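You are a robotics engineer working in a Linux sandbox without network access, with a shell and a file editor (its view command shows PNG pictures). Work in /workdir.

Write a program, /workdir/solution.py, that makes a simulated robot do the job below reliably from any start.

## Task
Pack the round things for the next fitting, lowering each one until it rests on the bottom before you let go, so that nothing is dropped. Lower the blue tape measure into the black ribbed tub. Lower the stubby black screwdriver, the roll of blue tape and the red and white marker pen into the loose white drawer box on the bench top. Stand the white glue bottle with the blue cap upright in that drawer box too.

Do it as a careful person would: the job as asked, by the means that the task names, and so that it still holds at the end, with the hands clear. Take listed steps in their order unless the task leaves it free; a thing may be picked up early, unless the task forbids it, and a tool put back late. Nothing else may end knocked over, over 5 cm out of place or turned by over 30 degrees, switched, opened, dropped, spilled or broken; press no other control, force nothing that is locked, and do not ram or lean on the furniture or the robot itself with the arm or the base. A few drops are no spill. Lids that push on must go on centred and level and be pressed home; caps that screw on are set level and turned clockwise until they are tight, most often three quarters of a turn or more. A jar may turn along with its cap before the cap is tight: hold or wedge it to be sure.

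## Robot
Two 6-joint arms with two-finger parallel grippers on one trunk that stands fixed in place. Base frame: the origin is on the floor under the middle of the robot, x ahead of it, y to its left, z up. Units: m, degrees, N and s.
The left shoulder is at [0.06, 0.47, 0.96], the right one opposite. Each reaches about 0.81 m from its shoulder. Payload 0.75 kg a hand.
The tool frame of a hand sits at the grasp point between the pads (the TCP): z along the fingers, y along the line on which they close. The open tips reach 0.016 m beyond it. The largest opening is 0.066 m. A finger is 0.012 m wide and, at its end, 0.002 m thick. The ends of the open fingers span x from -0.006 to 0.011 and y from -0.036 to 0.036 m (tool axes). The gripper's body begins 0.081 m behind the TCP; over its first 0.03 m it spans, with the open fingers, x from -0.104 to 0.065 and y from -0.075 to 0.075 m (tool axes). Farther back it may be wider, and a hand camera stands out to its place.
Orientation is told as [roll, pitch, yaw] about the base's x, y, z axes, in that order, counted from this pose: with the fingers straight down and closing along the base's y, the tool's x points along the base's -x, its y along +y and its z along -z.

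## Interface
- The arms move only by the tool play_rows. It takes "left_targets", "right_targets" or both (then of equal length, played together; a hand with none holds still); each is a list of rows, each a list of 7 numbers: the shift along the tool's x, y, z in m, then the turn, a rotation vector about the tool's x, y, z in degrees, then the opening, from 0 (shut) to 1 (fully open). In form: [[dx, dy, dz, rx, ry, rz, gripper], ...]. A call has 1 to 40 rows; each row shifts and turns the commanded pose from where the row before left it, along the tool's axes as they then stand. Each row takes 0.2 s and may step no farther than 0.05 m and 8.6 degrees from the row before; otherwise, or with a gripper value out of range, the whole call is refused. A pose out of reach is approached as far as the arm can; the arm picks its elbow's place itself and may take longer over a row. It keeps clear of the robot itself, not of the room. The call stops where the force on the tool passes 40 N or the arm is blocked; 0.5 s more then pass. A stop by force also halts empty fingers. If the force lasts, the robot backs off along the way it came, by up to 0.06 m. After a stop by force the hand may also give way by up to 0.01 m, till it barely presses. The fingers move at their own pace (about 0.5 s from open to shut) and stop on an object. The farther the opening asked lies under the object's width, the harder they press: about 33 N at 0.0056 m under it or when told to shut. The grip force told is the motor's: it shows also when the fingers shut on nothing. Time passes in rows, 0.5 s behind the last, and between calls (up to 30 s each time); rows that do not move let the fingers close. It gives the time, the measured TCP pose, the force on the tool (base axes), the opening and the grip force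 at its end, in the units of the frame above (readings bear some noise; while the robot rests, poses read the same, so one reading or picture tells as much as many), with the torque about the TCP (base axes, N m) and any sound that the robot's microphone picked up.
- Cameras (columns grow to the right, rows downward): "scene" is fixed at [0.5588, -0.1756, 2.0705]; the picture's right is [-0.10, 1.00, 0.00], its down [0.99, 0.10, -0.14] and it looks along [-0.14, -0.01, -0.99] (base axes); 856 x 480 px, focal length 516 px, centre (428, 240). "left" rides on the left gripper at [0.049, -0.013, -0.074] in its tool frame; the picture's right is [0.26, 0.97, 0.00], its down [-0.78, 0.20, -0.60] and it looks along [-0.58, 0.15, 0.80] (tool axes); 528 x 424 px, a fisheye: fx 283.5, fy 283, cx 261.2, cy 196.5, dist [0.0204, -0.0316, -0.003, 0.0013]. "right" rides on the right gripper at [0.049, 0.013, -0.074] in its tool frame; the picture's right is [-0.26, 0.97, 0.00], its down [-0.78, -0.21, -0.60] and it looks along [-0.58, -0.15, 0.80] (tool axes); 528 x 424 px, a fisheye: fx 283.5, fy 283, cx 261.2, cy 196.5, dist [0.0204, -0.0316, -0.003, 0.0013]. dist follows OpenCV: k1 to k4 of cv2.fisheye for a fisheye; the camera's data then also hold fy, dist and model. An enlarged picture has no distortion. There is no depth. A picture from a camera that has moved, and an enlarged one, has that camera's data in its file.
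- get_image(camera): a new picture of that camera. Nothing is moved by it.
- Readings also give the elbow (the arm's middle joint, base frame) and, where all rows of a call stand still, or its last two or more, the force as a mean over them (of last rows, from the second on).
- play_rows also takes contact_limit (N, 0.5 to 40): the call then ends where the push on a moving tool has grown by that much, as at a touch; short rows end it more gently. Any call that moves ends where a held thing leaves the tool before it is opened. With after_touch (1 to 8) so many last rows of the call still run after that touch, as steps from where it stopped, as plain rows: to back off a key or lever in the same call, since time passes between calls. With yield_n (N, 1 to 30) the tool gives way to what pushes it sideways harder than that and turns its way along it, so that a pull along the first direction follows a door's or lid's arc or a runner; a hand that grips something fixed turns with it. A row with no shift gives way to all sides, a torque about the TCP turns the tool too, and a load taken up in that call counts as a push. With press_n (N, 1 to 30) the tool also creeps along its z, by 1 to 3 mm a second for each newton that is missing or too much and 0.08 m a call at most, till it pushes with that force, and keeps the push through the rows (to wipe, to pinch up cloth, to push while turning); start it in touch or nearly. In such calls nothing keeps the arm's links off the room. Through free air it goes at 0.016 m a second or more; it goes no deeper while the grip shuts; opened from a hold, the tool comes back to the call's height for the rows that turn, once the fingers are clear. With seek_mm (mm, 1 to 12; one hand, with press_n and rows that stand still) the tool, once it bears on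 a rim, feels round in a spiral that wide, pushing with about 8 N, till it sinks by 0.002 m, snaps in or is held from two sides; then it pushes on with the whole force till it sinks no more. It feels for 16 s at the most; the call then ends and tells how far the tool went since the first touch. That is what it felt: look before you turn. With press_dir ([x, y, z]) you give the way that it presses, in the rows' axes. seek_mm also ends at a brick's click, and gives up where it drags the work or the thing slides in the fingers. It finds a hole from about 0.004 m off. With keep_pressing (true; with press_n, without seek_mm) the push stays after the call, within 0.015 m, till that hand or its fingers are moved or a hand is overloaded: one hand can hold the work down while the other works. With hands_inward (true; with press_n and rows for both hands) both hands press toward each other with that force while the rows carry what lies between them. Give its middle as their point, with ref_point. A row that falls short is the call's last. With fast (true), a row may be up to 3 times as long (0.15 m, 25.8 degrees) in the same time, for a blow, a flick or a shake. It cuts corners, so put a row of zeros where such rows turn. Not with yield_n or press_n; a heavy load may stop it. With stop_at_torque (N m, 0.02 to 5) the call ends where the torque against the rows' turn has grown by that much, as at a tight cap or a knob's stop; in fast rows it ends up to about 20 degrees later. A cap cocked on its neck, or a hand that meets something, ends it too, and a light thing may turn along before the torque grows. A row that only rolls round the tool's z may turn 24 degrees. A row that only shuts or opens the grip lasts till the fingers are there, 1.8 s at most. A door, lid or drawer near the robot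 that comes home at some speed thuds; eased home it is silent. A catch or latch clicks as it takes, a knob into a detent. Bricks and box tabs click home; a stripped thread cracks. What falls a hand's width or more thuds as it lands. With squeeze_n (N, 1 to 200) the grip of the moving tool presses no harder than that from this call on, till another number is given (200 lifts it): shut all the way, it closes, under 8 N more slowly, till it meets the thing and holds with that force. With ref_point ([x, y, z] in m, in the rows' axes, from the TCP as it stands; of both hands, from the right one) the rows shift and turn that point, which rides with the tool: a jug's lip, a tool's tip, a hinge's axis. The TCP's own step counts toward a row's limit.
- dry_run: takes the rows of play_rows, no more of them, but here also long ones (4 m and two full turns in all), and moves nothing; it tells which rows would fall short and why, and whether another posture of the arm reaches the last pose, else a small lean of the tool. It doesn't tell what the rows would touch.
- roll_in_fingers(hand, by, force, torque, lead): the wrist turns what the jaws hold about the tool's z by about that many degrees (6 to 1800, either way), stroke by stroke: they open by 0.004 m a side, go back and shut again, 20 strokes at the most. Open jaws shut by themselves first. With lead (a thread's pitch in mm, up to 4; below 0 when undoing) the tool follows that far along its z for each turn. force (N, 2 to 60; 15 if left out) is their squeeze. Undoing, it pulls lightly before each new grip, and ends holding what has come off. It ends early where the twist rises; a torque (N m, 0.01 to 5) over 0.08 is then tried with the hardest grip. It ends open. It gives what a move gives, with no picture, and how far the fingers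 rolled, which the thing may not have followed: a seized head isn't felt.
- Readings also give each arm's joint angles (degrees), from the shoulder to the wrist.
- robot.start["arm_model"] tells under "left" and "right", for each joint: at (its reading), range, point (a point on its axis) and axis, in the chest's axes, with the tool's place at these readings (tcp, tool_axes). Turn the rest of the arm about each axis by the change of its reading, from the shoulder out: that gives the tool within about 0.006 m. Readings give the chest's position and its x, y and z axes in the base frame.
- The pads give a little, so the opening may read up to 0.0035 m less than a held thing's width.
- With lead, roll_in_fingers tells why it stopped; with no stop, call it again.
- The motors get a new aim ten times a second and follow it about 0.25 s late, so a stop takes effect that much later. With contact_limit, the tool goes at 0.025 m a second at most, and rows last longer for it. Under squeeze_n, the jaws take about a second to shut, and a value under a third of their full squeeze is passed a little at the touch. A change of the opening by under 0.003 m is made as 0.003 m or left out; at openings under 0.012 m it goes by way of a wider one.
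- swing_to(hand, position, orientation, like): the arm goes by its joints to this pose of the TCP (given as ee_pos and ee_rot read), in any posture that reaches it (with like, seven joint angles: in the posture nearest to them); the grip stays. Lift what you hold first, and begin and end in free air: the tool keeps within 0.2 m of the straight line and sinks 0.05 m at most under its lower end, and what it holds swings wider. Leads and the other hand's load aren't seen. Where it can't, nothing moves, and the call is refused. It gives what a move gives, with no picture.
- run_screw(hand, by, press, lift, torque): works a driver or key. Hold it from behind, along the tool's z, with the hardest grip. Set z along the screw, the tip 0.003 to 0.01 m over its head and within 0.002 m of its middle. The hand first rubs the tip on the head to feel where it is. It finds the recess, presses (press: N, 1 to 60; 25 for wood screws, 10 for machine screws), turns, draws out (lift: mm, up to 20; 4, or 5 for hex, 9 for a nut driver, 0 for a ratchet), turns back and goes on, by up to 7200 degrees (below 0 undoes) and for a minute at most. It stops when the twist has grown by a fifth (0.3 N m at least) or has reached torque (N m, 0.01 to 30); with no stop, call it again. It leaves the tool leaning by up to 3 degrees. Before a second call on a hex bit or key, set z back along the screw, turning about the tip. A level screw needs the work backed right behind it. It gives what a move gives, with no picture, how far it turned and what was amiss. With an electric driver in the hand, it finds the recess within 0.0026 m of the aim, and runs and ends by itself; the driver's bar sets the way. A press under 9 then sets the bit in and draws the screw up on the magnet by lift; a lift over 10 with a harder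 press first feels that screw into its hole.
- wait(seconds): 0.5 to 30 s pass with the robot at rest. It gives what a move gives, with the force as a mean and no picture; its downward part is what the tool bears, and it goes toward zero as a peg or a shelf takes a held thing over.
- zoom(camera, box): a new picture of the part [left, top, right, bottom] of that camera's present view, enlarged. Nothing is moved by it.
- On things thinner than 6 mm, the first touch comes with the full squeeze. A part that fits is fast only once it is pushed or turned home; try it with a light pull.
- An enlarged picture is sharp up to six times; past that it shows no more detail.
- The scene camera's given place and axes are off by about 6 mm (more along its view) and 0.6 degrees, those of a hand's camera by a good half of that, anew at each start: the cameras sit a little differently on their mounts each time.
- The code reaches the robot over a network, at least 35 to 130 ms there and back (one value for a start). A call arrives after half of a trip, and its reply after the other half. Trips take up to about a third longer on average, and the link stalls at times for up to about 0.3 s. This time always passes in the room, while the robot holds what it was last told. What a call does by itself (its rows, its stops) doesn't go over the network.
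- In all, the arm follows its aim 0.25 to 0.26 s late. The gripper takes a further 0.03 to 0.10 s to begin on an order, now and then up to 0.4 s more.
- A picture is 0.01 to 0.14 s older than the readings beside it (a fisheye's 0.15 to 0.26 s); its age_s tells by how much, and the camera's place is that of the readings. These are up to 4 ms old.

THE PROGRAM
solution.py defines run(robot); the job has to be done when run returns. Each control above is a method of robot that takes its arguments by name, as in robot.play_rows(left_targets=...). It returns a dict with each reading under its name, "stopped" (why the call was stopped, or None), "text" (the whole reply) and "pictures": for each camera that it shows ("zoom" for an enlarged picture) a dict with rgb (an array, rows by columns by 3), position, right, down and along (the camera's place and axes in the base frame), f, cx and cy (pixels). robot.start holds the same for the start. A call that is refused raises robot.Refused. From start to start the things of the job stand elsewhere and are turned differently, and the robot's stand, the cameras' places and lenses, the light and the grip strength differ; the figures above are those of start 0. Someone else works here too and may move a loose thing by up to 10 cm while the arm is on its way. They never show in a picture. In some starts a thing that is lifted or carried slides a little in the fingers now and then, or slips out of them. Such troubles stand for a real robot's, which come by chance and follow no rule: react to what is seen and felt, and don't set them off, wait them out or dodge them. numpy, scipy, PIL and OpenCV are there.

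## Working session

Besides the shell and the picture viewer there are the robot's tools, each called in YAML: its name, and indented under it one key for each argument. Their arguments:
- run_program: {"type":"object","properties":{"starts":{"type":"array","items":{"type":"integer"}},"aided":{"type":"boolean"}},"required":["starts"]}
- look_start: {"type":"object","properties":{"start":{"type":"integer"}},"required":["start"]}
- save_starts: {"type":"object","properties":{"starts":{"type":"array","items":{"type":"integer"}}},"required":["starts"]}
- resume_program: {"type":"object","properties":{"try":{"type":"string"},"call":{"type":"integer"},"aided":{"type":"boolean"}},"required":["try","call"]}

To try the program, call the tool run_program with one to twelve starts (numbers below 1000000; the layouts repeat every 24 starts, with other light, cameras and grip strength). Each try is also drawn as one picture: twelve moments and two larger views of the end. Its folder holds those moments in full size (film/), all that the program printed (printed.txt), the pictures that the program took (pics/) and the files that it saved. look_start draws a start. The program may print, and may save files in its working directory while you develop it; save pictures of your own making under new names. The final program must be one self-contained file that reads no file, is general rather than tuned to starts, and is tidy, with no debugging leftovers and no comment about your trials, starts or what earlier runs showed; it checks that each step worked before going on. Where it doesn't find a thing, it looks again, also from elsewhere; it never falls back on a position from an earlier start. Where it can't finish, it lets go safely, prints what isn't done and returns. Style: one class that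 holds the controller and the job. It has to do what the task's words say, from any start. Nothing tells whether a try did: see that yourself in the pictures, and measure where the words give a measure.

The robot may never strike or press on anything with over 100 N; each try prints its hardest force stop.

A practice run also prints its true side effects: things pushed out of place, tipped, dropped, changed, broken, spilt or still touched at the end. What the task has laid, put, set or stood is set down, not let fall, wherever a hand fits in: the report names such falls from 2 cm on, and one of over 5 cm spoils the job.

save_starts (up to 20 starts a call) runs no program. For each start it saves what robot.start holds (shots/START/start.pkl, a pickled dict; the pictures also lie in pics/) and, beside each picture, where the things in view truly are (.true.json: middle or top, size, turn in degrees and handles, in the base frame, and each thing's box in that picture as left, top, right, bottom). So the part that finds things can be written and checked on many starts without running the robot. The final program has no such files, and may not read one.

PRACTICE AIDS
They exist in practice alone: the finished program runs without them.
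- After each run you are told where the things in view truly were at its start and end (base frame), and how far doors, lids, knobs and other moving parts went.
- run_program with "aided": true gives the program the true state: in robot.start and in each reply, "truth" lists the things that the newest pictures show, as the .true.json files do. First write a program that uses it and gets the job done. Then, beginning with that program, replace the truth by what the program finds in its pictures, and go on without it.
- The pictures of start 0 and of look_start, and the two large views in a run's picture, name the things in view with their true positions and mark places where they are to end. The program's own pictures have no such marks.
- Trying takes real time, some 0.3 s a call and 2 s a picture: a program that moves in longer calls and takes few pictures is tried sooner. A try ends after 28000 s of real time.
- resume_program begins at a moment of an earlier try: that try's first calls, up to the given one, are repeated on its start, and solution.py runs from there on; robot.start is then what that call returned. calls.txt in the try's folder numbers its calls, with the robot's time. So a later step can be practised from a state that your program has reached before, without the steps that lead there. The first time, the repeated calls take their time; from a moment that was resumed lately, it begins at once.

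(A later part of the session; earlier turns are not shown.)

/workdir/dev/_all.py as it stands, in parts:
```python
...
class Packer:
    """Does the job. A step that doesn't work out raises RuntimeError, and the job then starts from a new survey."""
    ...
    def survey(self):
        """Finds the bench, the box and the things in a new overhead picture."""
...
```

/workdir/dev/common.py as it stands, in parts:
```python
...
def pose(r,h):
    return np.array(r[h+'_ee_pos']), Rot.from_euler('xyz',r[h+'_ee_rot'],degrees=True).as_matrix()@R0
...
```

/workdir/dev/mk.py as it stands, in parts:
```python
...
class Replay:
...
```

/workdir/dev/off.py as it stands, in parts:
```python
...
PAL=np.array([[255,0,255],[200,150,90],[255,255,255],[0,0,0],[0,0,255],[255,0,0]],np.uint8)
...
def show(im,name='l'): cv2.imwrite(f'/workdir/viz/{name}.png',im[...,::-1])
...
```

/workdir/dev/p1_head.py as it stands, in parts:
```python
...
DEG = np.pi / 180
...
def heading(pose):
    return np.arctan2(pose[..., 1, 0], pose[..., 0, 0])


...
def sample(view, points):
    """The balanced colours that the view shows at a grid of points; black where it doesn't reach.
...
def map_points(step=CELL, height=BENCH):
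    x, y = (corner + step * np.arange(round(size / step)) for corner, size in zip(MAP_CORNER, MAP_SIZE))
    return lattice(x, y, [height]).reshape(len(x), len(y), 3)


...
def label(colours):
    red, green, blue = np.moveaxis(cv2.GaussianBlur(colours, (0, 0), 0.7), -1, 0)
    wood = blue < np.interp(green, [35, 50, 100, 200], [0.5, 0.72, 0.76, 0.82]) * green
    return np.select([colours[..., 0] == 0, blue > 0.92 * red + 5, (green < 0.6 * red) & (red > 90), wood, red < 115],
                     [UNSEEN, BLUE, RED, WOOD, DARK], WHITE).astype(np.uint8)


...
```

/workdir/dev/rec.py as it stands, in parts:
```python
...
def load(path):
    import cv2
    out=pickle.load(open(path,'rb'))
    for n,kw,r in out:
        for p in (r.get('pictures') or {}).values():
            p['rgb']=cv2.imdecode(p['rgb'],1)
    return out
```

```bash
cd /workdir/dev; sed -n 1,300p p3_rest.py
```

```text
    def look_at(self, thing, view):
        """A close-up of the place where a thing is believed to be."""
        name = thing.name
        outline = carry(thing.pose, outline_points(name))
        middle = (outline.min(0) + outline.max(0)) / 2
        radius = np.linalg.norm(outline - middle, axis=1).max() + 0.03
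        return self.close_up(view, middle, radius, DARK in SHAPES[name].key[0])

    def bareness(self, thing, view):
        """The share of where the thing is believed to be over which the view shows bare ground."""
        return appraise(self.look_at(thing, view), thing.name, thing.pose).bare

    def confirm(self, name, deviation, limit):
        """Raises the alarm if a thing seems to have been moved. If that keeps happening, the limit is too tight."""
        if deviation > limit * max(1, self.alarms[name]):
            self.alarms[name] += 1
            raise RuntimeError(f"the {name} is no longer where it was")

    def check_scene(self, arm, name):
        """Makes sure that all is still where it was surveyed; the named thing or container is seen from close by."""
        overhead = view_of(self.robot.get_image(camera="scene")["pictures"]["scene"])
        overhead.gain = self.scene.gain
        for other in filter(self.things.get, SHAPES):
            self.confirm(other, self.bareness(self.things[other], overhead), 0.3)
        if box := self.find_box([overhead]):
            corners = lattice([-1, 1], [-1, 1], [0]) * [*BOX_HALF, 0]
            before, now = carry(self.things["box"].pose, corners), carry(box.pose, corners)
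            self.confirm("box", np.linalg.norm(before[:, None] - now, axis=-1).min(1).max(), 0.012)
        view = self.photograph_from(arm)
        self.refine_calibration(arm, view)
        if name in SHAPES:
            self.confirm(name, self.bareness(self.things[name], view), 0.2)

    # ---- calibrating

    def calibrate(self, arm):
        """Learns where the hand truly is, from pictures of the bench top taken in different postures."""
        views = [self.look_from(arm, lookout) for lookout in LOOKOUTS]
        gain = np.median([view.gain for view in views], 0)
        for view in views:
            view.gain = gain
        arm.tip_pixels = self.find_tips(arm, views)
        for search in (80, 25, 6):
            for view in views:
                view.pose = self.camera_pose(arm, view.joints)
            arm.sightings = [sighting for view in views if (sighting := self.match_grain(view, search))]
            misfit = self.fit_arm(arm)
        if len(arm.sightings) < 3 or misfit > 0.0015:
            raise RuntimeError(f"the {arm.hand} hand's pictures don't match the bench top")
        arm.gain = gain

    def refine_calibration(self, arm, view):
        sighting = self.match_grain(view, 6)
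        if sighting:
            arm.sightings.append(sighting)
            self.fit_arm(arm)
            view.pose = self.camera_pose(arm, view.joints)

    @staticmethod
    def find_tips(arm, views):
        """Pixels of the two fingertips: the corners of what stays dark in all the views."""
        brightest = np.max([cv2.GaussianBlur(view.rgb, (0, 0), 0.8).max(2) for view in views], 0)
        camera, tips = Record(**{**vars(views[0]), "pose": arm.mount}), []
        for corner in TIP_CORNERS:
            expected, beyond = project(camera, np.array([corner, corner + [0.001, -0.03 * corner[1], 0.001]]))
            left, top = (expected - 40).astype(int)
            window = brightest[top:top + 100, left:left + 80]
            dark = (window < np.percentile(window, [5, 70]).mean()).astype(np.uint8)
            _, regions, sizes, _ = cv2.connectedComponentsWithStats(dark)
            finger = np.argwhere(regions == 1 + np.argmax(sizes[1:, cv2.CC_STAT_AREA]))[:, ::-1] + [left, top]
            tips.append(finger[np.argsort(finger @ (beyond - expected))[-3:]].mean(0))
        return Record(camera=camera, pixels=np.array(tips))

    def match_grain(self, view, search):
        """Rays of a hand camera, and the points of the bench top at which their patches of wood grain are found."""
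        eye, half = view.pose[:3, 3], 28 if search > 10 else 18
        reach = int(min(0.35, 1.6 * (eye[2] - BENCH)) * 1000)
        border = half + search
        middle = ((eye[:2] - MAP_CORNER) * 1000).astype(int)
        low, high = np.maximum(middle - reach, 0), np.minimum(middle + reach, self.bench_grain.shape)
        points = map_points(0.001)[low[0]:high[0], low[1]:high[1]]
        seen, wood = grain(sample(view, points))
        known = np.pad(self.bench_grain, border)[low[0]:, low[1]:]
        believed, found = [], []
        for i, j in itertools.product(*(range(half, size - half, half) for size in seen.shape)):
            patch = np.s_[i - half:i + half, j - half:j + half]
            if wood[patch].mean() > 0.6:
                scores = cv2.matchTemplate(known[i:i + 2 * border, j:j + 2 * border], seen[patch], cv2.TM_CCORR_NORMED)
                _, top, _, (column, row) = cv2.minMaxLoc(scores)
                if top > 0.2 and 0 < min(row, column) and max(row, column) < 2 * search:
                    slopes = scores[row - 1:row + 2, column], scores[row, column - 1:column + 2]
                    fraction = [(a - c) / (2 * (a - 2 * b + c) - 1e-9) for a, b, c in slopes]
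                    believed.append(points[i, j])
                    found.append(points[i, j, :2] + (np.array([row, column]) + fraction - search) / 1000)
        if len(found) < 20:
            return None
        believed, found = np.array(believed), np.array(found)
        agree = cv2.findHomography(believed[:, :2], found, cv2.RANSAC, 0.003 if search > 10 else 0.0012)[1].ravel() > 0
        if agree.sum() < max(20, 0.4 * len(agree)):
            return None
        return Record(joints=view.joints, rays=(believed[agree] - eye) @ view.pose[:3, :3], points=found[agree])

    def fit_arm(self, arm):
        """Fits the errors of joints, camera mount, shoulder and scale to all sightings; gives the typical misfit."""
        spread = np.array([0.02, 0.01, 0.01, 0.05, 0.05, 0.05,              # of the joints' offsets
                           0.005, 0.005, 0.005, 0.006, 0.006, 0.006,        # of the camera's shift and turn
                           0.015, 0.015, 0.002, 0.007])                     # of the shoulder's place, and of the scale

        def adopt(errors):
            arm.errors, e = errors, errors * spread
            arm.offsets = e[:6]
            eye = arm.mount[:3, 3]
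            arm.mount_error = pose_from(eye + e[6:9], Rotation.from_rotvec(e[9:12]).as_matrix()) @ shift(*-eye)
            arm.true = Record(shoulder=arm.read.shoulder + e[12:15], links=arm.read.links * (1 + e[15]))

        def misses():
            cameras = self.camera_pose(arm, np.reshape([sighting.joints for sighting in arm.sightings], (-1, 6)))
            for camera, sighting in zip(cameras, arm.sightings):
                rays = sighting.rays @ camera[:3, :3].T
                yield (camera[:2, 3] + rays[:, :2] * (BENCH - camera[2, 3]) / rays[:, 2:] - sighting.points).ravel()

        def residuals(errors):
            adopt(errors)
            arm.tip_pixels.camera.pose = arm.mount_error @ arm.mount
            tips = project(arm.tip_pixels.camera, TIP_CORNERS) - arm.tip_pixels.pixels
            bench = [2 * np.arcsinh(miss / 0.001) / np.sqrt(len(miss)) * 3 for miss in misses()]
            return np.concatenate([errors, np.arcsinh(tips.ravel() / 2) * 2, *bench])

        adopt(least_squares(residuals, arm.errors).x)
        return np.median([np.median(np.abs(miss)) for miss in misses()] or [np.inf])

    # ---- moving

    def read_tool(self, hand):
        """The tool's pose as the motors read it."""
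        rotation = Rotation.from_euler("xyz", self.reading[f"{hand}_ee_rot"], degrees=True).as_matrix()
        return pose_from(self.reading[f"{hand}_ee_pos"], rotation) @ pointing_down()

    def joints(self, arm):
        return inverse(arm.read, self.read_tool(arm.hand))

    def tool(self, arm):
        """The tool's true pose."""
        return forward(arm.true, self.joints(arm) + arm.offsets)

    def play(self, arm, commands, openings, **options):
        """Sends the hand through the commanded poses, one a row."""
        steps = np.linalg.inv(np.concatenate([[arm.command], commands[:-1]])) @ commands
        rows = np.column_stack([steps[:, :3, 3], Rotation.from_matrix(steps[:, :3, :3]).as_rotvec(degrees=True),
                                np.broadcast_to(openings, len(steps)) / FULL_OPENING])
        for first in range(0, len(rows), 40):
            self.reading = self.robot.play_rows(**{f"{arm.hand}_targets": rows[first:first + 40].tolist()}, **options)
            arm.command = commands[first:first + 40][-1]
            if stop := self.reading["stopped"]:
                arm.command, arm.adrift = self.read_tool(arm.hand), True
                self.reading = self.robot.wait(seconds=1)
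                self.check_hold(arm)
                raise RuntimeError(stop)
        self.check_hold(arm)

    def anchor(self, arm):
        """Rows count from the commanded pose, which is unknown at first and after a stop. This sets it, in free air."""
        hand, now = arm.hand, self.reading
        arm.command = self.read_tool(hand)
        self.reading = self.robot.swing_to(hand=hand, position=now[f"{hand}_ee_pos"], orientation=now[f"{hand}_ee_rot"],
                                           like=now[f"{hand}_joint angles"])
        arm.adrift = False

    def move(self, arm, goal, pace, extra_lead=0):
        """Goes the direct way to a true tool pose by at most pace a row, leading each joint by as much as it trails.

        Gives the angles by which the joints have missed.
        """
        path = inverse(arm.true, sweep(arm.true, self.tool(arm), goal)) - arm.offsets
        commands = [inverse(arm.read, arm.command)]
        lead = commands[0] - self.joints(arm)
        for joints, step in zip(path[1:], np.diff(path, axis=0)):
            lead = lead + np.clip(trailing(joints, step) + extra_lead - lead, -10 * np.abs(step), 10 * np.abs(step))
            commands.append(joints + lead)
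        poses = forward(arm.read, commands)
        turns = Rotation.from_matrix((np.linalg.inv(poses[:-1]) @ poses[1:])[:, :3, :3]).magnitude()
        rows = np.maximum(np.linalg.norm(np.diff(poses[:, :3, 3], axis=0), axis=1) / pace, turns / (7 * DEG))
        progress = np.concatenate([[0], np.cumsum(rows + 1e-6)])
        ticks = np.linspace(0, progress[-1], int(progress[-1]) + 2)[1:].tolist() + [progress[-1]]
        rows = np.stack([np.interp(ticks, progress, angles) for angles in np.transpose(commands)], 1)
        self.play(arm, forward(arm.read, rows), arm.opening)
        return path[-1] - self.joints(arm)

    def descend(self, arm, goal, heights):
        """Comes straight down to these heights over the goal, making up at each for the miss at the one before."""
        extra_lead = np.zeros(6)
        for height in heights:
            extra_lead += 0.7 * self.move(arm, shift(z=height) @ goal, SLOW if height > 0.02 else CREEP, extra_lead)
            miss = (self.tool(arm) - shift(z=height) @ goal)[:3, 3]
            if miss[2] > 0.009 or np.linalg.norm(miss[:2]) > 0.006 + 0.1 * height:
                raise RuntimeError(f"something is in the way of the {arm.hand} hand")

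    def travel(self, arm, goal, opening=None):
        """Goes up, across and down to a pose, at the lowest height that clears everything."""
        start, terrain, options = self.tool(arm), self.terrain(), []
        body = self.body_points(arm.held, max(opening or 0, self.reading[f"{arm.hand}_width"]))
        for height in np.arange(0.88, 1.19, 0.015):
            up, over = (shift(z=max(height - pose[2, 3], 0)) @ pose for pose in (start, goal))
            across = sweep(arm.true, up, over)
            joints = inverse(arm.true, across)
            overreach = np.maximum(JOINT_LOW - joints, joints - JOINT_HIGH).max()
            gap = clearance(terrain, self.swept_points(arm, across, body) - [0, 0, SLIDE if arm.held else 0]).min()
            options.append((max(0.03 - gap, 0) + max(overreach - 4 * DEG, 0) * 0.1, gap, up, over))
            if options[-1][0] == 0:
                break
        _, gap, up, over = min(options, key=lambda option: option[0])
        if gap < 0.008:
            raise RuntimeError(f"there is no clear way for the {arm.hand} hand")
        if up[2, 3] > start[2, 3] + 0.003:
            self.move(arm, up, MODERATE)
        if arm.adrift:
            self.anchor(arm)
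        arm.opening = opening or arm.opening
        self.move(arm, over, FAST)
        if over[2, 3] > goal[2, 3] + 0.003:
            self.move(arm, goal, MODERATE)

    def park(self, arm):
        """Withdraws the hand from the bench, out of the overhead camera's way; a held thing stays upright."""
        azimuth = -SIDE[arm.hand] * 90 * DEG
        attitude = pointing_down()
        if arm.held:
            attitude = SHAPES[arm.held.name].rests[0] @ np.linalg.inv(arm.held.pose)
            attitude = turn(2, np.pi - heading(attitude)) @ pose_from([0, 0, 0], attitude[:3, :3])
        wrist = shift(*arm.true.shoulder) @ turn(2, azimuth) @ shift(0.245, 0, 0.38)
        goal = wrist @ attitude @ shift(z=arm.true.links[2])
        if np.linalg.norm((goal - self.tool(arm))[:3, 3]) > 0.05:
            self.travel(arm, goal)

    def set_opening(self, arm, opening, rows=3, **options):
        openings = np.linspace(self.reading[f"{arm.hand}_width"], opening, rows + 1)[1:].clip(0, FULL_OPENING)
        arm.opening = opening
        self.play(arm, np.array([arm.command] * (rows + 2)), np.append(openings, [opening] * 2), **options)

    def holder_of(self, name):
        return next((arm for arm in self.arms.values() if arm.held and arm.held.name == name), None)

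    def check_hold(self, arm):
        if arm.held and self.reading[f"{arm.hand}_width"] < 0.5 * arm.held.width:
            name, arm.held = arm.held.name, None
            raise RuntimeError(f"the {name} has slipped out of the fingers")

    # ---- planning

    def terrain(self, without=None):
        """Map of the heights of all that is in the way, and of how high a point must be to keep each of the GAPS."""
        points = map_points()
        x, y = points[..., 0], points[..., 1]
        layers = [(x < PLATFORM_FRONT) * PLATFORM_TOP, self.clutter * (BENCH + CLUTTER_HEIGHT),
                  (carry(np.linalg.inv(self.bench_corner), points)[..., 1] > WALL_GAP) * 3.0]
        for arm in self.arms.values():
            layers.append((np.hypot(x - arm.true.shoulder[0], y - arm.true.shoulder[1]) < 0.085) * SHOULDER_TOP)
        for name, thing in self.things.items():
            local = carry(np.linalg.inv(thing.pose), points)[..., :2]
            if name == "box":
                outside = self.depth_in_box(points) < 0
                for half, height in ((BOX_HALF, BOX_HEIGHT), (BOX_HALF + [BOX_RUNNER, 0], BOX_HEIGHT / 2)):
                    layers.append((np.abs(local) < half).all(-1) * outside * (BENCH + height))
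            elif name == "tub":
                radius = np.linalg.norm(local, axis=-1)
                wall = BENCH + np.interp(radius, [TUB_INNER, TUB_RIM], [TUB_FLOOR, TUB_HEIGHT])
                layers.append((radius > TUB_INNER) * (radius < TUB_RADIUS) * wall)
            elif name != without:
                for *_, part in SHAPES[name].parts:
                    part = carry(thing.pose, part)
                    layers.append(np.zeros(x.shape))
                    fill(layers[-1], (part[:, 1::-1] - MAP_CORNER[::-1]) / CELL, part[:, 2].max())
        heights = np.max(layers, 0).astype(np.float32)
        return Record(heights=heights, ceilings=np.dstack([cv2.dilate(heights, disc(gap)) + gap for gap in GAPS]))

    @staticmethod
    def body_points(held, opening):
        """Points on the hand and on its load, in the tool frame."""
        load = [carry(held.pose, outline_points(held.name))] if held else []
        return np.vstack([HAND_POINTS, *finger_points(opening), *load])

    @staticmethod
    def swept_points(arm, tools, body):
        """For each tool pose, the points of the body and of the forearm."""
        joints = inverse(arm.true, tools)
        elbow = (shift(*arm.true.shoulder) @ turn(2, joints[..., 0]) @ turn(1, joints[..., 1])
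                 @ shift(z=arm.true.links[0]) @ turn(1, joints[..., 2]))
        forearm = lattice([-0.035, 0.035], [-0.035, 0.035], np.linspace(-0.03, 0.26, 8))
        return np.concatenate([carry(tools, body), carry(elbow, forearm)], -2)

    def reach_costs(self, arm, tools, body, hover, terrain, least_gap=0.006):
        """What it costs to come straight down to each tool pose, in comfort of the joints and in room for the body."""
        joints = inverse(arm.true, tools)
        costs = crowding(np.minimum(joints - JOINT_LOW, JOINT_HIGH - joints), 0, JOINT_COMFORT).sum(1)
        gaps = np.full(len(tools), GAPS[-1])
        for height in (0, hover / 2, hover):
            alive = np.flatnonzero(np.isfinite(costs) & (gaps >= least_gap))
            for batch in np.array_split(alive, len(alive) // 500 + 1):
                poses = lean_into_reach(arm.true, shift(z=height) @ tools[batch])
```

```bash
cd /workdir/dev; sed -n 301,600p p3_rest.py; cat q9.py; cat off.py
```

```text
                joints = inverse(arm.true, poses)
                possible = ((joints >= JOINT_LOW) & (joints <= JOINT_HIGH)).all(1)
                room = clearance(terrain, self.swept_points(arm, poses, body))
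                gaps[batch] = np.minimum(gaps[batch], possible * room)
        return costs + 2 * crowding(gaps, least_gap, 0.022) + 1000 * np.maximum(0.006 - gaps, 0)

    def best_pick(self, arm, grip, terrain):
        """The best tool pose and opening for taking a thing with that grip, using the thing's symmetry.

        For a thing that has had to wait, the fingers may pass closer to it and to its neighbours.
        """
        if self.holder_of(grip.name):
            in_hand = arm.held and np.allclose(arm.held.pose, grip.pose)
            return Record(cost=0 if in_hand else np.inf, opening=self.let_go_opening(grip), grip=grip)
        if self.things[grip.name].support == FLOOR["tub"]:                  # how it lies in there can't be seen
            return Record(cost=np.inf, opening=FULL_OPENING, grip=grip)
        thing, spins = self.things[grip.name], np.array([0] if grip.name == "tape measure" else [0, -10, 10, -20, 20])
        poses, costs = thing.pose @ turn(0, spins * DEG), (spins / 14) ** 2
        if SHAPES[grip.name].round:
            poses, costs = thing.pose @ turn(2, np.arange(36) * 10 * DEG), np.zeros(36)
        options, snug = [], self.delays[grip.name] > 2
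        for play, extra in [(0.022, 0), (0.014, 0.6)] + [(0.008, 3)] * snug:
            opening = min(grip.width + play, FULL_OPENING)
            tools = poses @ np.linalg.inv(grip.pose)
            tips = carry(tools, np.vstack(finger_points(opening)))[..., 2].min(1)
            too_low = np.maximum(thing.support + 0.002 - tips, 0)
            tools = shift(z=too_low) @ tools
            body = self.body_points(None, opening)
            total = costs + extra + self.reach_costs(arm, tools, body, HOVER["pick"], terrain, 0.002 if snug else 0.006)
            total += crowding(carry(tools, HAND_POINTS)[..., 2].min(1) - thing.support, 0.008, 0.015) + too_low / 0.005
            total[(too_low > 0.008) | (np.abs(tools[:, 2, 1]) > 0.4) | (thing.way > 0 and grip.width < 0.04)] = np.inf
            index = total.argmin()
            options.append(Record(cost=total[index], tool=tools[index], opening=opening, grip=grip))
        return min(options, key=lambda option: option.cost)

    def resting_places(self, name, destination, terrain):
        """Poses in which the thing could be left in the tub, in the box or on the bench, and their costs."""
        free = terrain.heights == 0
        if destination == "tub":
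            places = carry(self.things["tub"].pose, lattice([0], [0], [TUB_FLOOR]))
        elif destination == "box":
            floor = lattice(np.arange(-18, 19) * 0.012, np.arange(-11, 12) * 0.012, [BOX_FLOOR])
            places = carry(self.things["box"].pose, floor)
        else:
            places = lattice(np.arange(0.22, 0.56, 0.012), np.arange(-0.45, 0.5, 0.012), [BENCH])
            places = places[self.depth_in_box(places) < 0]
            free &= self.bench_margin(map_points()) > 0
            if "tub" in self.things:
                places = places[np.linalg.norm((places - self.things["tub"].pose[:3, 3])[:, :2], axis=1) > TUB_RADIUS]
        attitudes = turn(2, np.arange(24) * 15 * DEG) @ SHAPES[name].rests[0]
        poses = (shift(*places.T)[:, None] @ attitudes).reshape(-1, 4, 4)
        room = cv2.distanceTransform(free.astype(np.uint8), cv2.DIST_L2, 5) * CELL
        gaps = room[cells_of(carry(poses, outline_points(name)))].min(1)
        least, ample = {"tub": (0.002, 0.004), "box": (0.01, 0.03), "bench": (0.012, 0.05)}[destination]
        costs = 2 * crowding(gaps, least, ample)
        return poses[np.isfinite(costs)], costs[np.isfinite(costs)]

    def place_costs(self, arm, grip, poses, destination, terrain):
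        """What it costs to set a thing that is held with that grip down at each of the poses."""
        body = self.body_points(grip, self.let_go_opening(grip))
        return self.reach_costs(arm, poses @ np.linalg.inv(grip.pose), body, HOVER[destination], terrain)

    @staticmethod
    def let_go_opening(grip):
        return min(grip.width + 0.014, FULL_OPENING)

    def ways_to_pack(self, name):
        """The thing's resting poses in its container, and for each arm and grip the pick and the cost of each pose."""
        terrain = self.terrain(without=name)
        poses, room = self.resting_places(name, JOB[name], terrain)
        ways = []
        for arm in self.arms.values():
            for grip in grips_on(name, spare=self.delays[name] > 0):
                pick = self.best_pick(arm, grip, terrain)
                costs = grip.cost + room + self.place_costs(arm, grip, poses, JOB[name], terrain)
                ways.append(Record(arm=arm, grip=grip, pick=pick, costs=costs))
        return poses, ways

    def spread_of_ways(self, name):
        """The cheapest ways to pack a thing, well spread over its container: costs, poses and lowest points of each."""
        poses, ways = self.ways_to_pack(name)
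        costs = np.array([way.costs + min(way.pick.cost, 2 * RELAY_COST) for way in ways])
        order = np.argsort(costs.min(0))[:np.isfinite(costs.min(0)).sum()]
        bins = np.column_stack([poses[order, :2, 3] // 0.024, heading(poses[order]) // (60 * DEG)])
        chosen = order[np.sort(np.unique(bins, axis=0, return_index=True)[1])][:120]
        points = np.zeros((len(chosen), 90, 3))
        for row, index in enumerate(chosen):
            grip = ways[costs[:, index].argmin()].grip
            body = carry(poses[index] @ np.linalg.inv(grip.pose), self.body_points(grip, self.let_go_opening(grip)))
            points[row] = body[np.argsort(body[:, 2])[:180:2]]
        return Record(name=name, costs=costs.min(0)[chosen], poses=poses[chosen], points=points)

    def hindrance(self, name, poses):
        """For each resting pose of a thing, the least that the next two things for the same container will cost."""
        later = [other for other in self.waiting()
                 if other != name and JOB[other] == JOB[name] and other in self.things]
        later = [spread for spread in map(self.spread_of_ways, later[:2]) if len(spread.costs)]
        if not later or not len(poses):
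            return np.zeros(len(poses))
        costs = [spread.costs + 2 * crowding(gaps_to(name, poses, spread.points), 0.012, 0.028) for spread in later]
        if len(later) == 2:
            clashes = 2 * crowding(gaps_to(later[0].name, later[0].poses, later[1].points), 0.012, 0.028)
            costs[0] += np.transpose([np.minimum((costs[1] + clash).min(1), 15) for clash in clashes])
        return np.minimum(costs[0].min(1), 30)

    def plan(self, name):
        """A move that packs the thing, or else one that lays it where it can be taken anew and packed."""
        poses, ways = self.ways_to_pack(name)
        useful = np.isfinite([way.costs for way in ways]).any(0)
        if not useful.any():
            raise RuntimeError(f"there is no room within reach for the {name}")
        hindrance = np.zeros(len(poses))
        hindrance[useful] = self.hindrance(name, poses[useful])
        for way in ways:
            index = np.argmin(way.costs + hindrance)
            way.pose, way.destination, way.onward = poses[index], JOB[name], way.costs[index] + hindrance[index]
            way.cost = way.pick.cost + way.onward
        best = min(ways, key=lambda way: way.cost)
        penalty = RELAY_COST * (1 + self.relays[name])
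        promising = [way for way in ways if way.onward + penalty < best.cost]
        if promising:
            relay = self.plan_relay(name, [way for way in ways if np.isfinite(way.pick.cost)], promising)
            best = relay if relay and relay.cost + penalty < best.cost else best
        if np.isinf(best.cost):
            raise RuntimeError(f"the {name} can't be reached")
        return best

    def plan_relay(self, name, first_ways, second_ways):
        """The best move, by one of the first ways, to a spot on the bench from which one of the second ways goes on.

        The second pick must have room to spare, as the thing won't come to lie exactly as planned. The longer the
        thing has had to wait, the less is asked.
        """
        terrain = self.terrain(without=name)
        poses, room = self.resting_places(name, "bench", terrain)
        onward = np.full(len(poses), np.inf)
        for way in sorted(second_ways, key=lambda way: way.onward)[:12]:
            body = self.body_points(None, way.pick.opening)
            costs = self.reach_costs(way.arm, poses @ np.linalg.inv(way.grip.pose), body, HOVER["pick"], terrain)
            costs[costs > 1 + 0.7 * self.delays[name]] = np.inf
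            onward = np.minimum(onward, room + costs + way.onward)
        order = np.argsort(onward)[:min(np.isfinite(onward).sum(), 3000)]
        moves = []
        for way in first_ways if len(order) else []:
            costs = onward[order] + self.place_costs(way.arm, way.grip, poses[order], "bench", terrain)
            moves.append(Record(arm=way.arm, pick=way.pick, pose=poses[order[costs.argmin()]], destination="bench",
                                cost=way.pick.cost + way.grip.cost + costs.min()))
        return min(moves, key=lambda move: move.cost, default=None)

    def plan_retreat(self, arm):
        """A move that leaves the held thing on a free spot of the bench."""
        terrain = self.terrain()
        poses, costs = self.resting_places(arm.held.name, "bench", terrain)
        costs += self.place_costs(arm, arm.held, poses, "bench", terrain)
        pose = poses[costs.argmin()] if np.isfinite(costs).any() else arm.held.origin
        return Record(arm=arm, pose=pose, destination="bench")

    # ---- handling

    def pick_up(self, arm, pick):
        """Comes down over a thing, makes sure that it is between the fingers, grips it and lifts it."""
        name = pick.grip.name
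        self.travel(arm, shift(z=HOVER["pick"]) @ pick.tool, pick.opening)
        self.check_scene(arm, name)
        self.descend(arm, pick.tool, (0.048, 0.025, 0.01, 0))
        self.confirm(name, self.bareness(self.things[name], self.photograph_from(arm)), 0.2)
        squeeze, width = SHAPES[name].squeeze, pick.grip.width
        self.set_opening(arm, 0, rows=5, squeeze_n=squeeze)
        for _ in range(8):
            if self.reading[f"{arm.hand}_grip_force"] < 0.6 * squeeze:
                self.play(arm, np.array([arm.command] * 3), 0)
        if abs(self.reading[f"{arm.hand}_width"] - width) > min(0.007, 0.6 * width):
            self.set_opening(arm, pick.opening)
            raise RuntimeError(f"the fingers haven't closed on the {name} as they should")
        arm.held = Record(**vars(pick.grip), origin=self.things.pop(name).pose)
        self.lowered.discard(name)
        self.move(arm, shift(z=0.03) @ pick.tool, SLOW)

    def put_down(self, arm, pose, destination):
        """Takes the held thing over its resting place, lowers it until it rests, lets go and draws back."""
        held, above = arm.held, HOVER[destination]
        goal = pose @ np.linalg.inv(held.pose)
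        self.travel(arm, shift(z=above) @ goal)
        if self.tries[held.name] <= MOST_TRIES:                     # a thing that is given up goes by feel alone
            self.check_scene(arm, destination)
            self.descend(arm, goal, np.linspace(above, 0.03, 4)[1:])
        self.lower_until_resting(arm, goal)
        arm.held = None
        self.set_opening(arm, self.let_go_opening(held), rows=4)
        self.things[held.name] = Record(name=held.name, pose=pose, way=0, support=FLOOR[destination])
        if destination == "bench":
            self.relays[held.name] += 1
        else:
            self.lowered.add(held.name)
        self.move(arm, shift(z=0.04) @ goal, CREEP)
        self.move(arm, shift(z=above) @ goal, MODERATE)

    def lower_until_resting(self, arm, goal):
        """Steps down until the hand no longer follows, then takes the pressure off."""
        heights = [self.tool(arm)[2, 3] - goal[2, 3]] * 2
        aim = heights[-1]
        while True:
            aim -= 0.005 if aim > 0.01 else 0.003
            self.move(arm, shift(z=aim) @ goal, CREEP)
            heights.append(self.tool(arm)[2, 3] - goal[2, 3])
            if heights[-3] - heights[-1] < 0.002 and heights[-1] - aim > (0.008 if heights[-1] > 0.004 else 0.003):
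                break
            if heights[-1] < -0.012:
                raise RuntimeError(f"the {arm.held.name} doesn't come to rest")
        joints = self.joints(arm)
        slack = forward(arm.read, joints + (trailing(joints, 1) + trailing(joints, -1)) / 2)
        self.play(arm, np.array([slack] * 2), arm.opening)

    # ---- the job

    def is_packed(self, name):
        """Whether the thing has been set down in its container and is seen there, the bottle upright."""
        thing = self.things.get(name)
        return name in self.lowered and thing is not None and thing.support == FLOOR[JOB[name]] and thing.way == 0

    def waiting(self):
        """The things that are still to be tried, in the order of the steps.

        One for which there is no way yet falls back: first behind the others of its step, which may be in its way.
        """
        names = [name for name in JOB
                 if self.holder_of(name) or (not self.is_packed(name) and self.tries[name] < MOST_TRIES)]
        return sorted(names, key=lambda name: (not self.holder_of(name), STEP[name] + self.delays[name] // 2 / 2))

    def take_stock(self):
        """Withdraws the hands and surveys the bench. The first time, the arms are then calibrated."""
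        for arm in self.arms.values():
            self.park(arm)
        self.survey()
        for arm in self.arms.values():
            if arm.gain is None:
                self.calibrate(arm)
                self.park(arm)

    def advance(self, name):
        """Makes the next move for one thing: into its container, or to a spot from which it can get there."""
        self.tries[name] += 1
        holder = self.holder_of(name)
        if self.tries[name] > MOST_TRIES:
            move = self.plan_retreat(holder)
        else:
            try:
                for needed in ("box", JOB[name]) + (() if holder else (name,)):
                    if needed not in self.things:
                        self.search(needed)
                if self.is_packed(name):
                    return
                move = self.plan(name)
            except RuntimeError:
                self.delays[name] += 1
                raise
        if not holder:
            self.pick_up(move.arm, move.pick)
        self.put_down(move.arm, move.pose, move.destination)

    def run(self):
        """Packs the things in their order; after every move, and after every trouble, all is surveyed anew."""
        for _ in range(len(JOB) * (MOST_TRIES + 3)):
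            try:
                self.take_stock()
                if not self.waiting():
                    break
                self.advance(self.waiting()[0])
            except (RuntimeError, self.robot.Refused) as trouble:
                print(f"Trouble: {trouble}")
        for name, container in JOB.items():
            if not self.is_packed(name):
                print(f"Not done: the {name} has not been set down in the {container}.")


def run(robot):
    Packer(robot).run()
from mk import *
log=load('cache/log179.pkl') if 1 else 0
P=Packer(Replay(log)); P.survey(); print(P.scene.gain,P.bench_corner[:2,3],heading(P.bench_corner)/DEG,list(P.things))
raw=P.scene.rgb; col=sample(P.scene,map_points()); L=PAL[label(col)]
v=Record(**{**vars(P.scene),'gain':np.ones(3)}); r=sample(v,map_points())
b=np.clip((r[...,2]-200)*4.5,0,255).astype(np.uint8)
show(np.vstack([np.hstack([np.clip(r,0,255).astype(np.uint8),L]),np.hstack([np.dstack([b]*3),np.dstack([(P.clutter*255).astype(np.uint8)]*3)])]),'q9')
T=true_at(log,0); print({n:t['centre'][:2] for n,t in T.items()}); print({n:(t.pose[:2,3],round(float(t.quality),2)) for n,t in P.things.items()})
"""offline helpers"""
import sys,pickle,json,time,glob,os
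sys.path.insert(0,'/workdir/dev')
from rec import load
SRC=''.join(open('/workdir/dev/'+f).read() for f in ('p1_head.py','p2_vision.py','p3_rest.py'))
SRC=SRC.replace("        for thing in sorted(found,","        self.candidates = found\n        for thing in sorted(found,").replace('max(0.6 - seen, 0)}','max(0.6 - seen, 0), "seen": seen}').replace("@ turn(2, yaw)) if quality","@ turn(2, yaw), quality=quality) if quality")
exec(compile(SRC,'/workdir/dev/_all.py','exec')); open('/workdir/dev/_all.py','w').write(SRC)
NM={'box':'drawer box','tub':'ribbed tub','tape measure':'tape measure','screwdriver':'stubby screwdriver','tape roll':'masking tape','marker':'marker pen','glue bottle':'glue bottle'}
PAL=np.array([[255,0,255],[200,150,90],[255,255,255],[0,0,0],[0,0,255],[255,0,0]],np.uint8)
class Fake:
    def __init__(s,log):
        s.start=log[0][2]; s.z=[r for n,k,r in log if n=='zoom']; s.i=0
    def zoom(s,**k):
        s.i+=1; return s.z[(s.i-1)%len(s.z)]
def truth(i):
    return {t['name']:t for c in('left','right','scene') for t in json.load(open(f'/workdir/shots/{i}/pics/000_{c}.true.json'))['things']}
def packer(i):
    log=load(sorted(glob.glob(f'/workdir/runs/00[678]_start{i}/log.pkl'))[-1])
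    return Packer(Fake(log)),log
def overlay(P,name,view=None,rad=0.1,zoom=2):
    view=view or P.scene; th=P.things[name]
    c=carry(th.pose,outline_points(name)).mean(0)
    return over_at(P,view,c,rad,zoom,name,th.pose)
def over_at(P,view,c,rad,zoom,name=None,pose=None):
    near=P.close_up(view,c,rad,name and DARK in SHAPES[name].key[0]); size=int(rad*1000); eye=view.pose[:3,3]
    down,right=(np.mgrid[:2*size,:2*size]-size)/near.focal
    rays=np.stack([right,down,np.ones_like(down)],-1)@near.pose[:3,:3].T
    rgb=np.clip(sample(view,eye+rays),0,255).astype(np.uint8); L=PAL[near.labels]
    out=[]
    for im in (rgb,L):
        im=cv2.resize(im,None,fx=zoom,fy=zoom,interpolation=cv2.INTER_NEAREST)
        if name:
            for *_,pts in SHAPES[name].parts:
                h=cv2.convexHull(np.round((project(near,carry(pose,pts))+.5)*zoom-.5).astype(np.int32)); cv2.polylines(im,[h],True,(0,255,0),1)
        out.append(im)
    return out
def grid(ims,n):
    ims=ims+[ims[0]*0]*(-len(ims)%n)
    return np.vstack([np.hstack(ims[k:k+n]) for k in range(0,len(ims),n)])
def show(im,name='l'): cv2.imwrite(f'/workdir/viz/{name}.png',im[...,::-1])
def calibrated(i):
    """Packer with survey and calibration from the log; cached. Returns P, views by hand"""
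    P,log=packer(i); P.survey(); views={}
    f=f'/workdir/dev/cache/cal{i}.pkl'
    imgs={h:[r for n,k,r in log if n=='get_image' and k['camera']==h] for h in SIDE}
    for h,arm in P.arms.items():
        it=iter(imgs[h]); P.robot.get_image=lambda camera: next(it)
    if os.path.exists(f): P.arms=pickle.load(open(f,'rb'))
    else:
        tr=P.travel; P.travel=lambda *a,**k:None
        for h,arm in P.arms.items():
            it=iter(imgs[h]); P.robot.get_image=lambda camera: next(it); P.calibrate(arm)
        del P.travel; os.makedirs('/workdir/dev/cache',exist_ok=True); pickle.dump(P.arms,open(f,'wb'))
    for h,arm in P.arms.items():
        it=iter(imgs[h]); P.robot.get_image=lambda camera: next(it)
        views[h]=[P.photograph_from(arm) for _ in imgs[h]]
    return P,views
def to_scene(P,T):
    ns=[n for n in ('box','tape roll','marker','glue bottle','screwdriver') if n in P.things and np.linalg.norm(P.things[n].pose[:2,3]-T[NM[n]]['centre'][:2])<0.04]
    A=np.array([P.things[n].pose[:2,3] for n in ns]); B=np.array([T[NM[n]]['centre'][:2] for n in ns])
    M,_=cv2.estimateAffinePartial2D(B,A,method=cv2.LMEDS)
    return lambda n: shift(*(M@[*T[NM[n]]['centre'][:2],1]),BENCH)@turn(2,T[NM[n]]['yaw']*DEG+np.arctan2(M[1,0],M[0,0]))
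```

```bash
cd /workdir/dev; python q9.py; cat st2.py; cat st1.py; cat tv2.py
```

```text
[0.442 0.442 0.442] [0.11  0.734] 4.75 ['box', 'screwdriver', 'tape roll', 'glue bottle', 'marker', 'tape measure', 'tub']
{'tape measure': [0.439, -0.319], 'ribbed tub': [0.331, -0.136], 'stubby screwdriver': [0.304, -0.279], 'drawer box': [0.6, 0.05], 'masking tape': [0.308, 0.177], 'marker pen': [0.309, 0.01], 'glue bottle': [0.42, 0.462], 'glue bottle cap': [0.42, 0.462]}
{'box': (array([0.599, 0.031]), 0.46), 'screwdriver': (array([ 0.315, -0.28 ]), 0.81), 'tape roll': (array([0.321, 0.173]), 0.8), 'glue bottle': (array([0.432, 0.46 ]), 0.71), 'marker': (array([0.32 , 0.006]), 0.68), 'tape measure': (array([ 0.45 , -0.325]), 0.67), 'tub': (array([ 0.344, -0.139]), 0.63)}
"""overhead stress: survey under altered exposure / cast, compared with the unaltered survey"""
from mk import *
from multiprocessing import Pool
cv2.setNumThreads(1)
G={'same':(1,1,1),'dark':(.5,.5,.5),'x1.4':(1.4,)*3,'x1.7':(1.7,)*3,'x2.0':(2.,)*3,'red':(1.2,.92,.85),'cyan':(.82,1.05,1.05),'blue':(.9,1,1.25),'yel':(1.05,1.05,.78)}
def one(run):
    log=load(f'/workdir/runs/{run}/log.pkl'); marks=pickle.load(open(f'/workdir/runs/{run}/marks.pkl','rb')); out={}
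    orig={i:r['pictures']['zoom']['rgb'] for i,(n,k,r) in enumerate(log) if n=='zoom'}
    sv=[m for m in marks if m[1]=='survey']; ref=None
    for nm,g in G.items():
        for i,im in orig.items(): log[i][2]['pictures']['zoom']['rgb']=np.clip(im*np.array(g),0,255).astype(np.uint8)
        P=Packer(Replay(log)); res=[]
        for m in (sv[0],sv[-1]):
            P.robot.i=m[0]; P.things={}
            try: P.survey()
            except RuntimeError as e: pass
            res.append((P.things,P.clutter[:250].sum(),P.bench_corner))
        ref=ref or res; bad=[]
        for k,((t,c,b),(t0,c0,b0)) in enumerate(zip(res,ref)):
            for n in t0:
                if n not in t: bad.append(f'{k} no {n[:6]}')
                elif (d:=np.linalg.norm((t[n].pose-t0[n].pose)[:3,3]))>0.004: bad.append(f'{k} {n[:6]} {d*1e3:.0f}')
            if abs(c-c0)>0.3*c0: bad.append(f'{k} clutter {c/c0:.1f}')
            if (d:=np.linalg.norm((b-b0)[:3,3]))>0.01 and k==0: bad.append(f'corner {d*1e3:.0f}')
        out[nm]=bad
    return run,out
if __name__=='__main__':
    R=dict(Pool(2).map(one,[f'034_start{i}' for i in range(3000,3008)]))
    for nm in G: print(nm,[(r[-4:],o[nm]) for r,o in R.items() if o[nm]])
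"""hand camera stress: calibration + checks under altered exposure / cast"""
from mk import *
from multiprocessing import Pool
cv2.setNumThreads(1)
G={'same':(1,1,1),'dark':(.5,.5,.5),'x1.4':(1.4,)*3,'x1.8':(1.8,)*3,'x2.4':(2.4,)*3,'red':(1.2,.92,.85),'cyan':(.82,1.05,1.05),'blue':(.9,1,1.25),'yel':(1.05,1.05,.78)}
def one(run):
    P,log,marks=opened(run); out={}
    orig={i:r['pictures'][k['camera']]['rgb'] for i,(n,k,r) in enumerate(log) if n=='get_image' and k['camera']!='scene'}
    P.travel=lambda *a,**k:None
    for nm,g in G.items():
        for i,im in orig.items(): log[i][2]['pictures'][log[i][1]['camera']]['rgb']=np.clip(im*np.array(g),0,255).astype(np.uint8)
        gains={}; bad=[]; P.reading=log[0][2]
        ref=[m for m in marks if m[1]=='check'][0][2][0]; dev=[]
        for h in SIDE:
            arm=P.new_arm(h); P.robot.i=0
            try: P.calibrate(arm); gains[h]=arm.gain
            except RuntimeError: bad.append('cal '+h); continue
            q=arm.sightings[0].joints; dev.append(np.linalg.norm((forward(arm.true,q+arm.offsets)-forward(ref[h].true,q+ref[h].offsets))[:3,3])*1e3)
        b=[]
        for k,m in enumerate(marks):
            if m[1]=='check' and m[6][1] in SHAPES and m[6][0] in gains and marks[k+1][1]=='grip':
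                goto(P,m); arm=P.arms[m[6][0]]; arm.gain=gains[arm.hand]; name=m[6][1]
                v=P.photograph_from(arm); b.append((P.bareness(P.things[name],v),name))
                if name!='tub':
                    P.reading=marks[k+1][5]; v=P.photograph_from(arm); b.append((P.bareness(P.things[name],v),name))
        out[nm]=(bad,max(dev,default=0),max(b,default=(0,'')))
    return run,out
if __name__=='__main__':
    R=dict(Pool(2).map(one,[f'034_start{i}' for i in range(3000,3012)]))
    for nm in G:
        print(nm,'calfail',[(r[-4:],o[nm][0]) for r,o in R.items() if o[nm][0]],'dev',np.sort([o[nm][1] for o in R.values()])[-3:].round(1),'bare',[(round(float(x),2),n[:6]) for x,n in sorted(o[nm][2] for o in R.values())[-5:]])
from off import *
from multiprocessing import Pool
cv2.setNumThreads(1)
def lowres(i):
    st=pickle.load(open(f'/workdir/shots/{i}/start.pkl','rb')); P=Packer(Record(start=st))
    def ph():
        v=view_of(st['pictures']['scene']); v.gain=balance(sample(v,map_points(0.005)[20:120])); return v
    P.photograph_scene=ph
    return P
def arm_mask(P):
    """pixels hidden by arms"""
    m=np.zeros(P.scene.rgb.shape[:2],np.uint8)
    for arm in P.arms.values():
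        t=P.read_tool(arm.hand); pts=P.swept_points(arm,t[None],P.body_points(None,0.066))[0]
        for u in project(P.scene,pts): cv2.circle(m,(int(u[0]),int(u[1])),8,1,-1)
    return m
def one(i):
    P=lowres(i); T=truth(i); t=time.time()
    try: P.survey()
    except RuntimeError as e: return i,str(e)
    if 'box' not in P.things: return i,'no box'
    m=arm_mask(P); out={'t':time.time()-t,'box':P.things['box'].quality}
    for n in SHAPES:
        if NM[n] not in T: continue
        c=np.array(T[NM[n]]['centre']); pose=shift(c[0],c[1],BENCH)@turn(2,T[NM[n]]['yaw']*DEG)@SHAPES[n].rests[0]
        u=project(P.scene,carry(pose,outline_points(n))).astype(int); hid=m[u[:,1].clip(0,479),u[:,0].clip(0,855)].mean()
        near=lambda th: th.way==0 and np.linalg.norm(th.pose[:2,3]-c[:2])<0.04
        good=max([th.quality for th in P.candidates if th.name==n and near(th)],default=0)
        bad=max([th.quality for th in P.candidates if th.name==n and not near(th)],default=0)
        res='ok' if n in P.things and near(P.things[n]) else 'WRONG' if n in P.things else 'miss'
        out[n]=(res,good,bad,hid,pose)
    return i,out
if __name__=='__main__':
    ids=list(map(int,sys.argv[1:])) or range(100,200)
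    R=dict(Pool(2).map(one,ids)); pickle.dump(R,open('cache/tv2.pkl','wb'))
    for i,o in R.items():
        if isinstance(o,str): print(i,o)
    R={i:o for i,o in R.items() if not isinstance(o,str)}
    print('time',np.mean([o['t'] for o in R.values()]),'box',np.sort([o['box'] for o in R.values()])[:5].round(2))
    for n in SHAPES:
        vis=[(i,*o[n]) for i,o in R.items() if n in o and o[n][3]<0.05]
        print(n,len(vis),'good pct',np.percentile([v[2] for v in vis],[0,5,50]).round(2),'bad pct',np.percentile([o[n][2] for o in R.values() if n in o],[50,95,100]).round(2),
          'fails',[(v[0],v[1],round(float(v[2]),2)) for v in vis if v[1]!='ok'],'wrong while hidden',[i for i,o in R.items() if n in o and o[n][3]>=0.05 and o[n][0]=='WRONG'])
```

View /workdir/viz/q9.png

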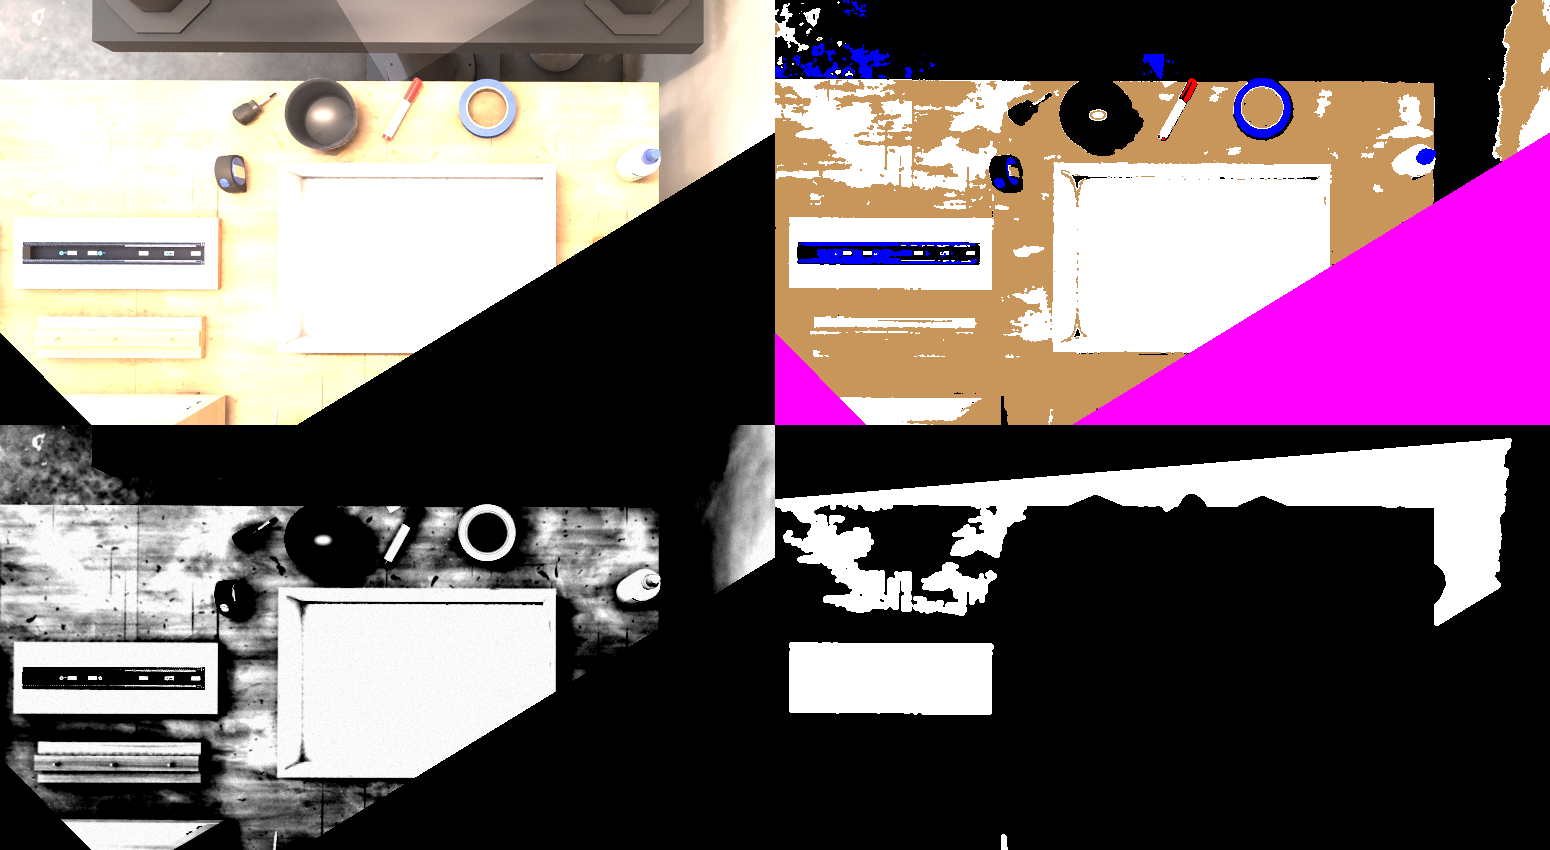

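```bash
cd /workdir/dev; cp p1_head.py p1.e10; cp p1.bak6 p1_head.py; cat > q10.py <<'E'
from mk import *
log=load('cache/log179.pkl')
P=Packer(Replay(log))
try:
    P.survey(); print(P.scene.gain,P.bench_corner[:2,3],heading(P.bench_corner)/DEG,list(P.things))
    print({n:(t.pose[:2,3],round(float(t.quality),2)) for n,t in P.things.items()})
except RuntimeError as e: print('err',e)
col=sample(P.scene,map_points()); L=PAL[label(col)]
show(np.hstack([np.clip(col,0,255).astype(np.uint8),L]),'q10')
print(len(log))
E
python q10.py; ls /workdir/runs | tail -50; ls /workdir/runs/*179*; cat /workdir/runs/*179*/printed.txt | cut -c1-150 | sort | uniq -c | sort -rn | head -20
```

```text
[0.629 0.545 0.377] [0.097 0.741] 0.25 []
{}
70
021_start43
021_start44
022_start0
022_start11
022_start19
022_start2
022_start7
023_start11
024_start11
025_start1
025_start3
025_start5
025_start8
025_start9
034_start3000
034_start3001
034_start3002
034_start3003
034_start3004
034_start3005
034_start3006
034_start3007
034_start3008
034_start3009
034_start3010
034_start3011
035_start3007
035_start3008
035_start3010
035_start3012
035_start3013
035_start3014
035_start3015
035_start3016
035_start3017
035_start3018
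035_start3019
035_start3020
036_start3021
036_start3022
036_start3023
036_start41000
036_start41001
036_start41002
036_start41003
036_start41004
036_start41005
036_start41006
036_start41007
036_start41008
/workdir/runs/020_start179:
calls.txt
film
film.png
ov.png
pics
printed.txt
solution.py

/workdir/runs/021_start179:
calls.txt
film
film.png
log.pkl
marks.pkl
notes.txt
pics
printed.txt
solution.py
      8 Trouble: the tub can't be found
      8 Trouble: the marker can't be found
      6 Trouble: the tape roll is no longer where it was
      6 Trouble: the screwdriver can't be reached
      5 Trouble: the fingers haven't closed on the glue bottle as they should
      4 Trouble: the screwdriver is no longer where it was
      1 Trouble: the fingers haven't closed on the screwdriver as they should
      1 Trouble: something is in the way of the left hand
      1 Not done: the tape roll has not been set down in the box.
      1 Not done: the tape measure has not been set down in the tub.
      1 Not done: the screwdriver has not been set down in the box.
      1 Not done: the marker has not been set down in the box.
      1 Not done: the glue bottle has not been set down in the box.
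```

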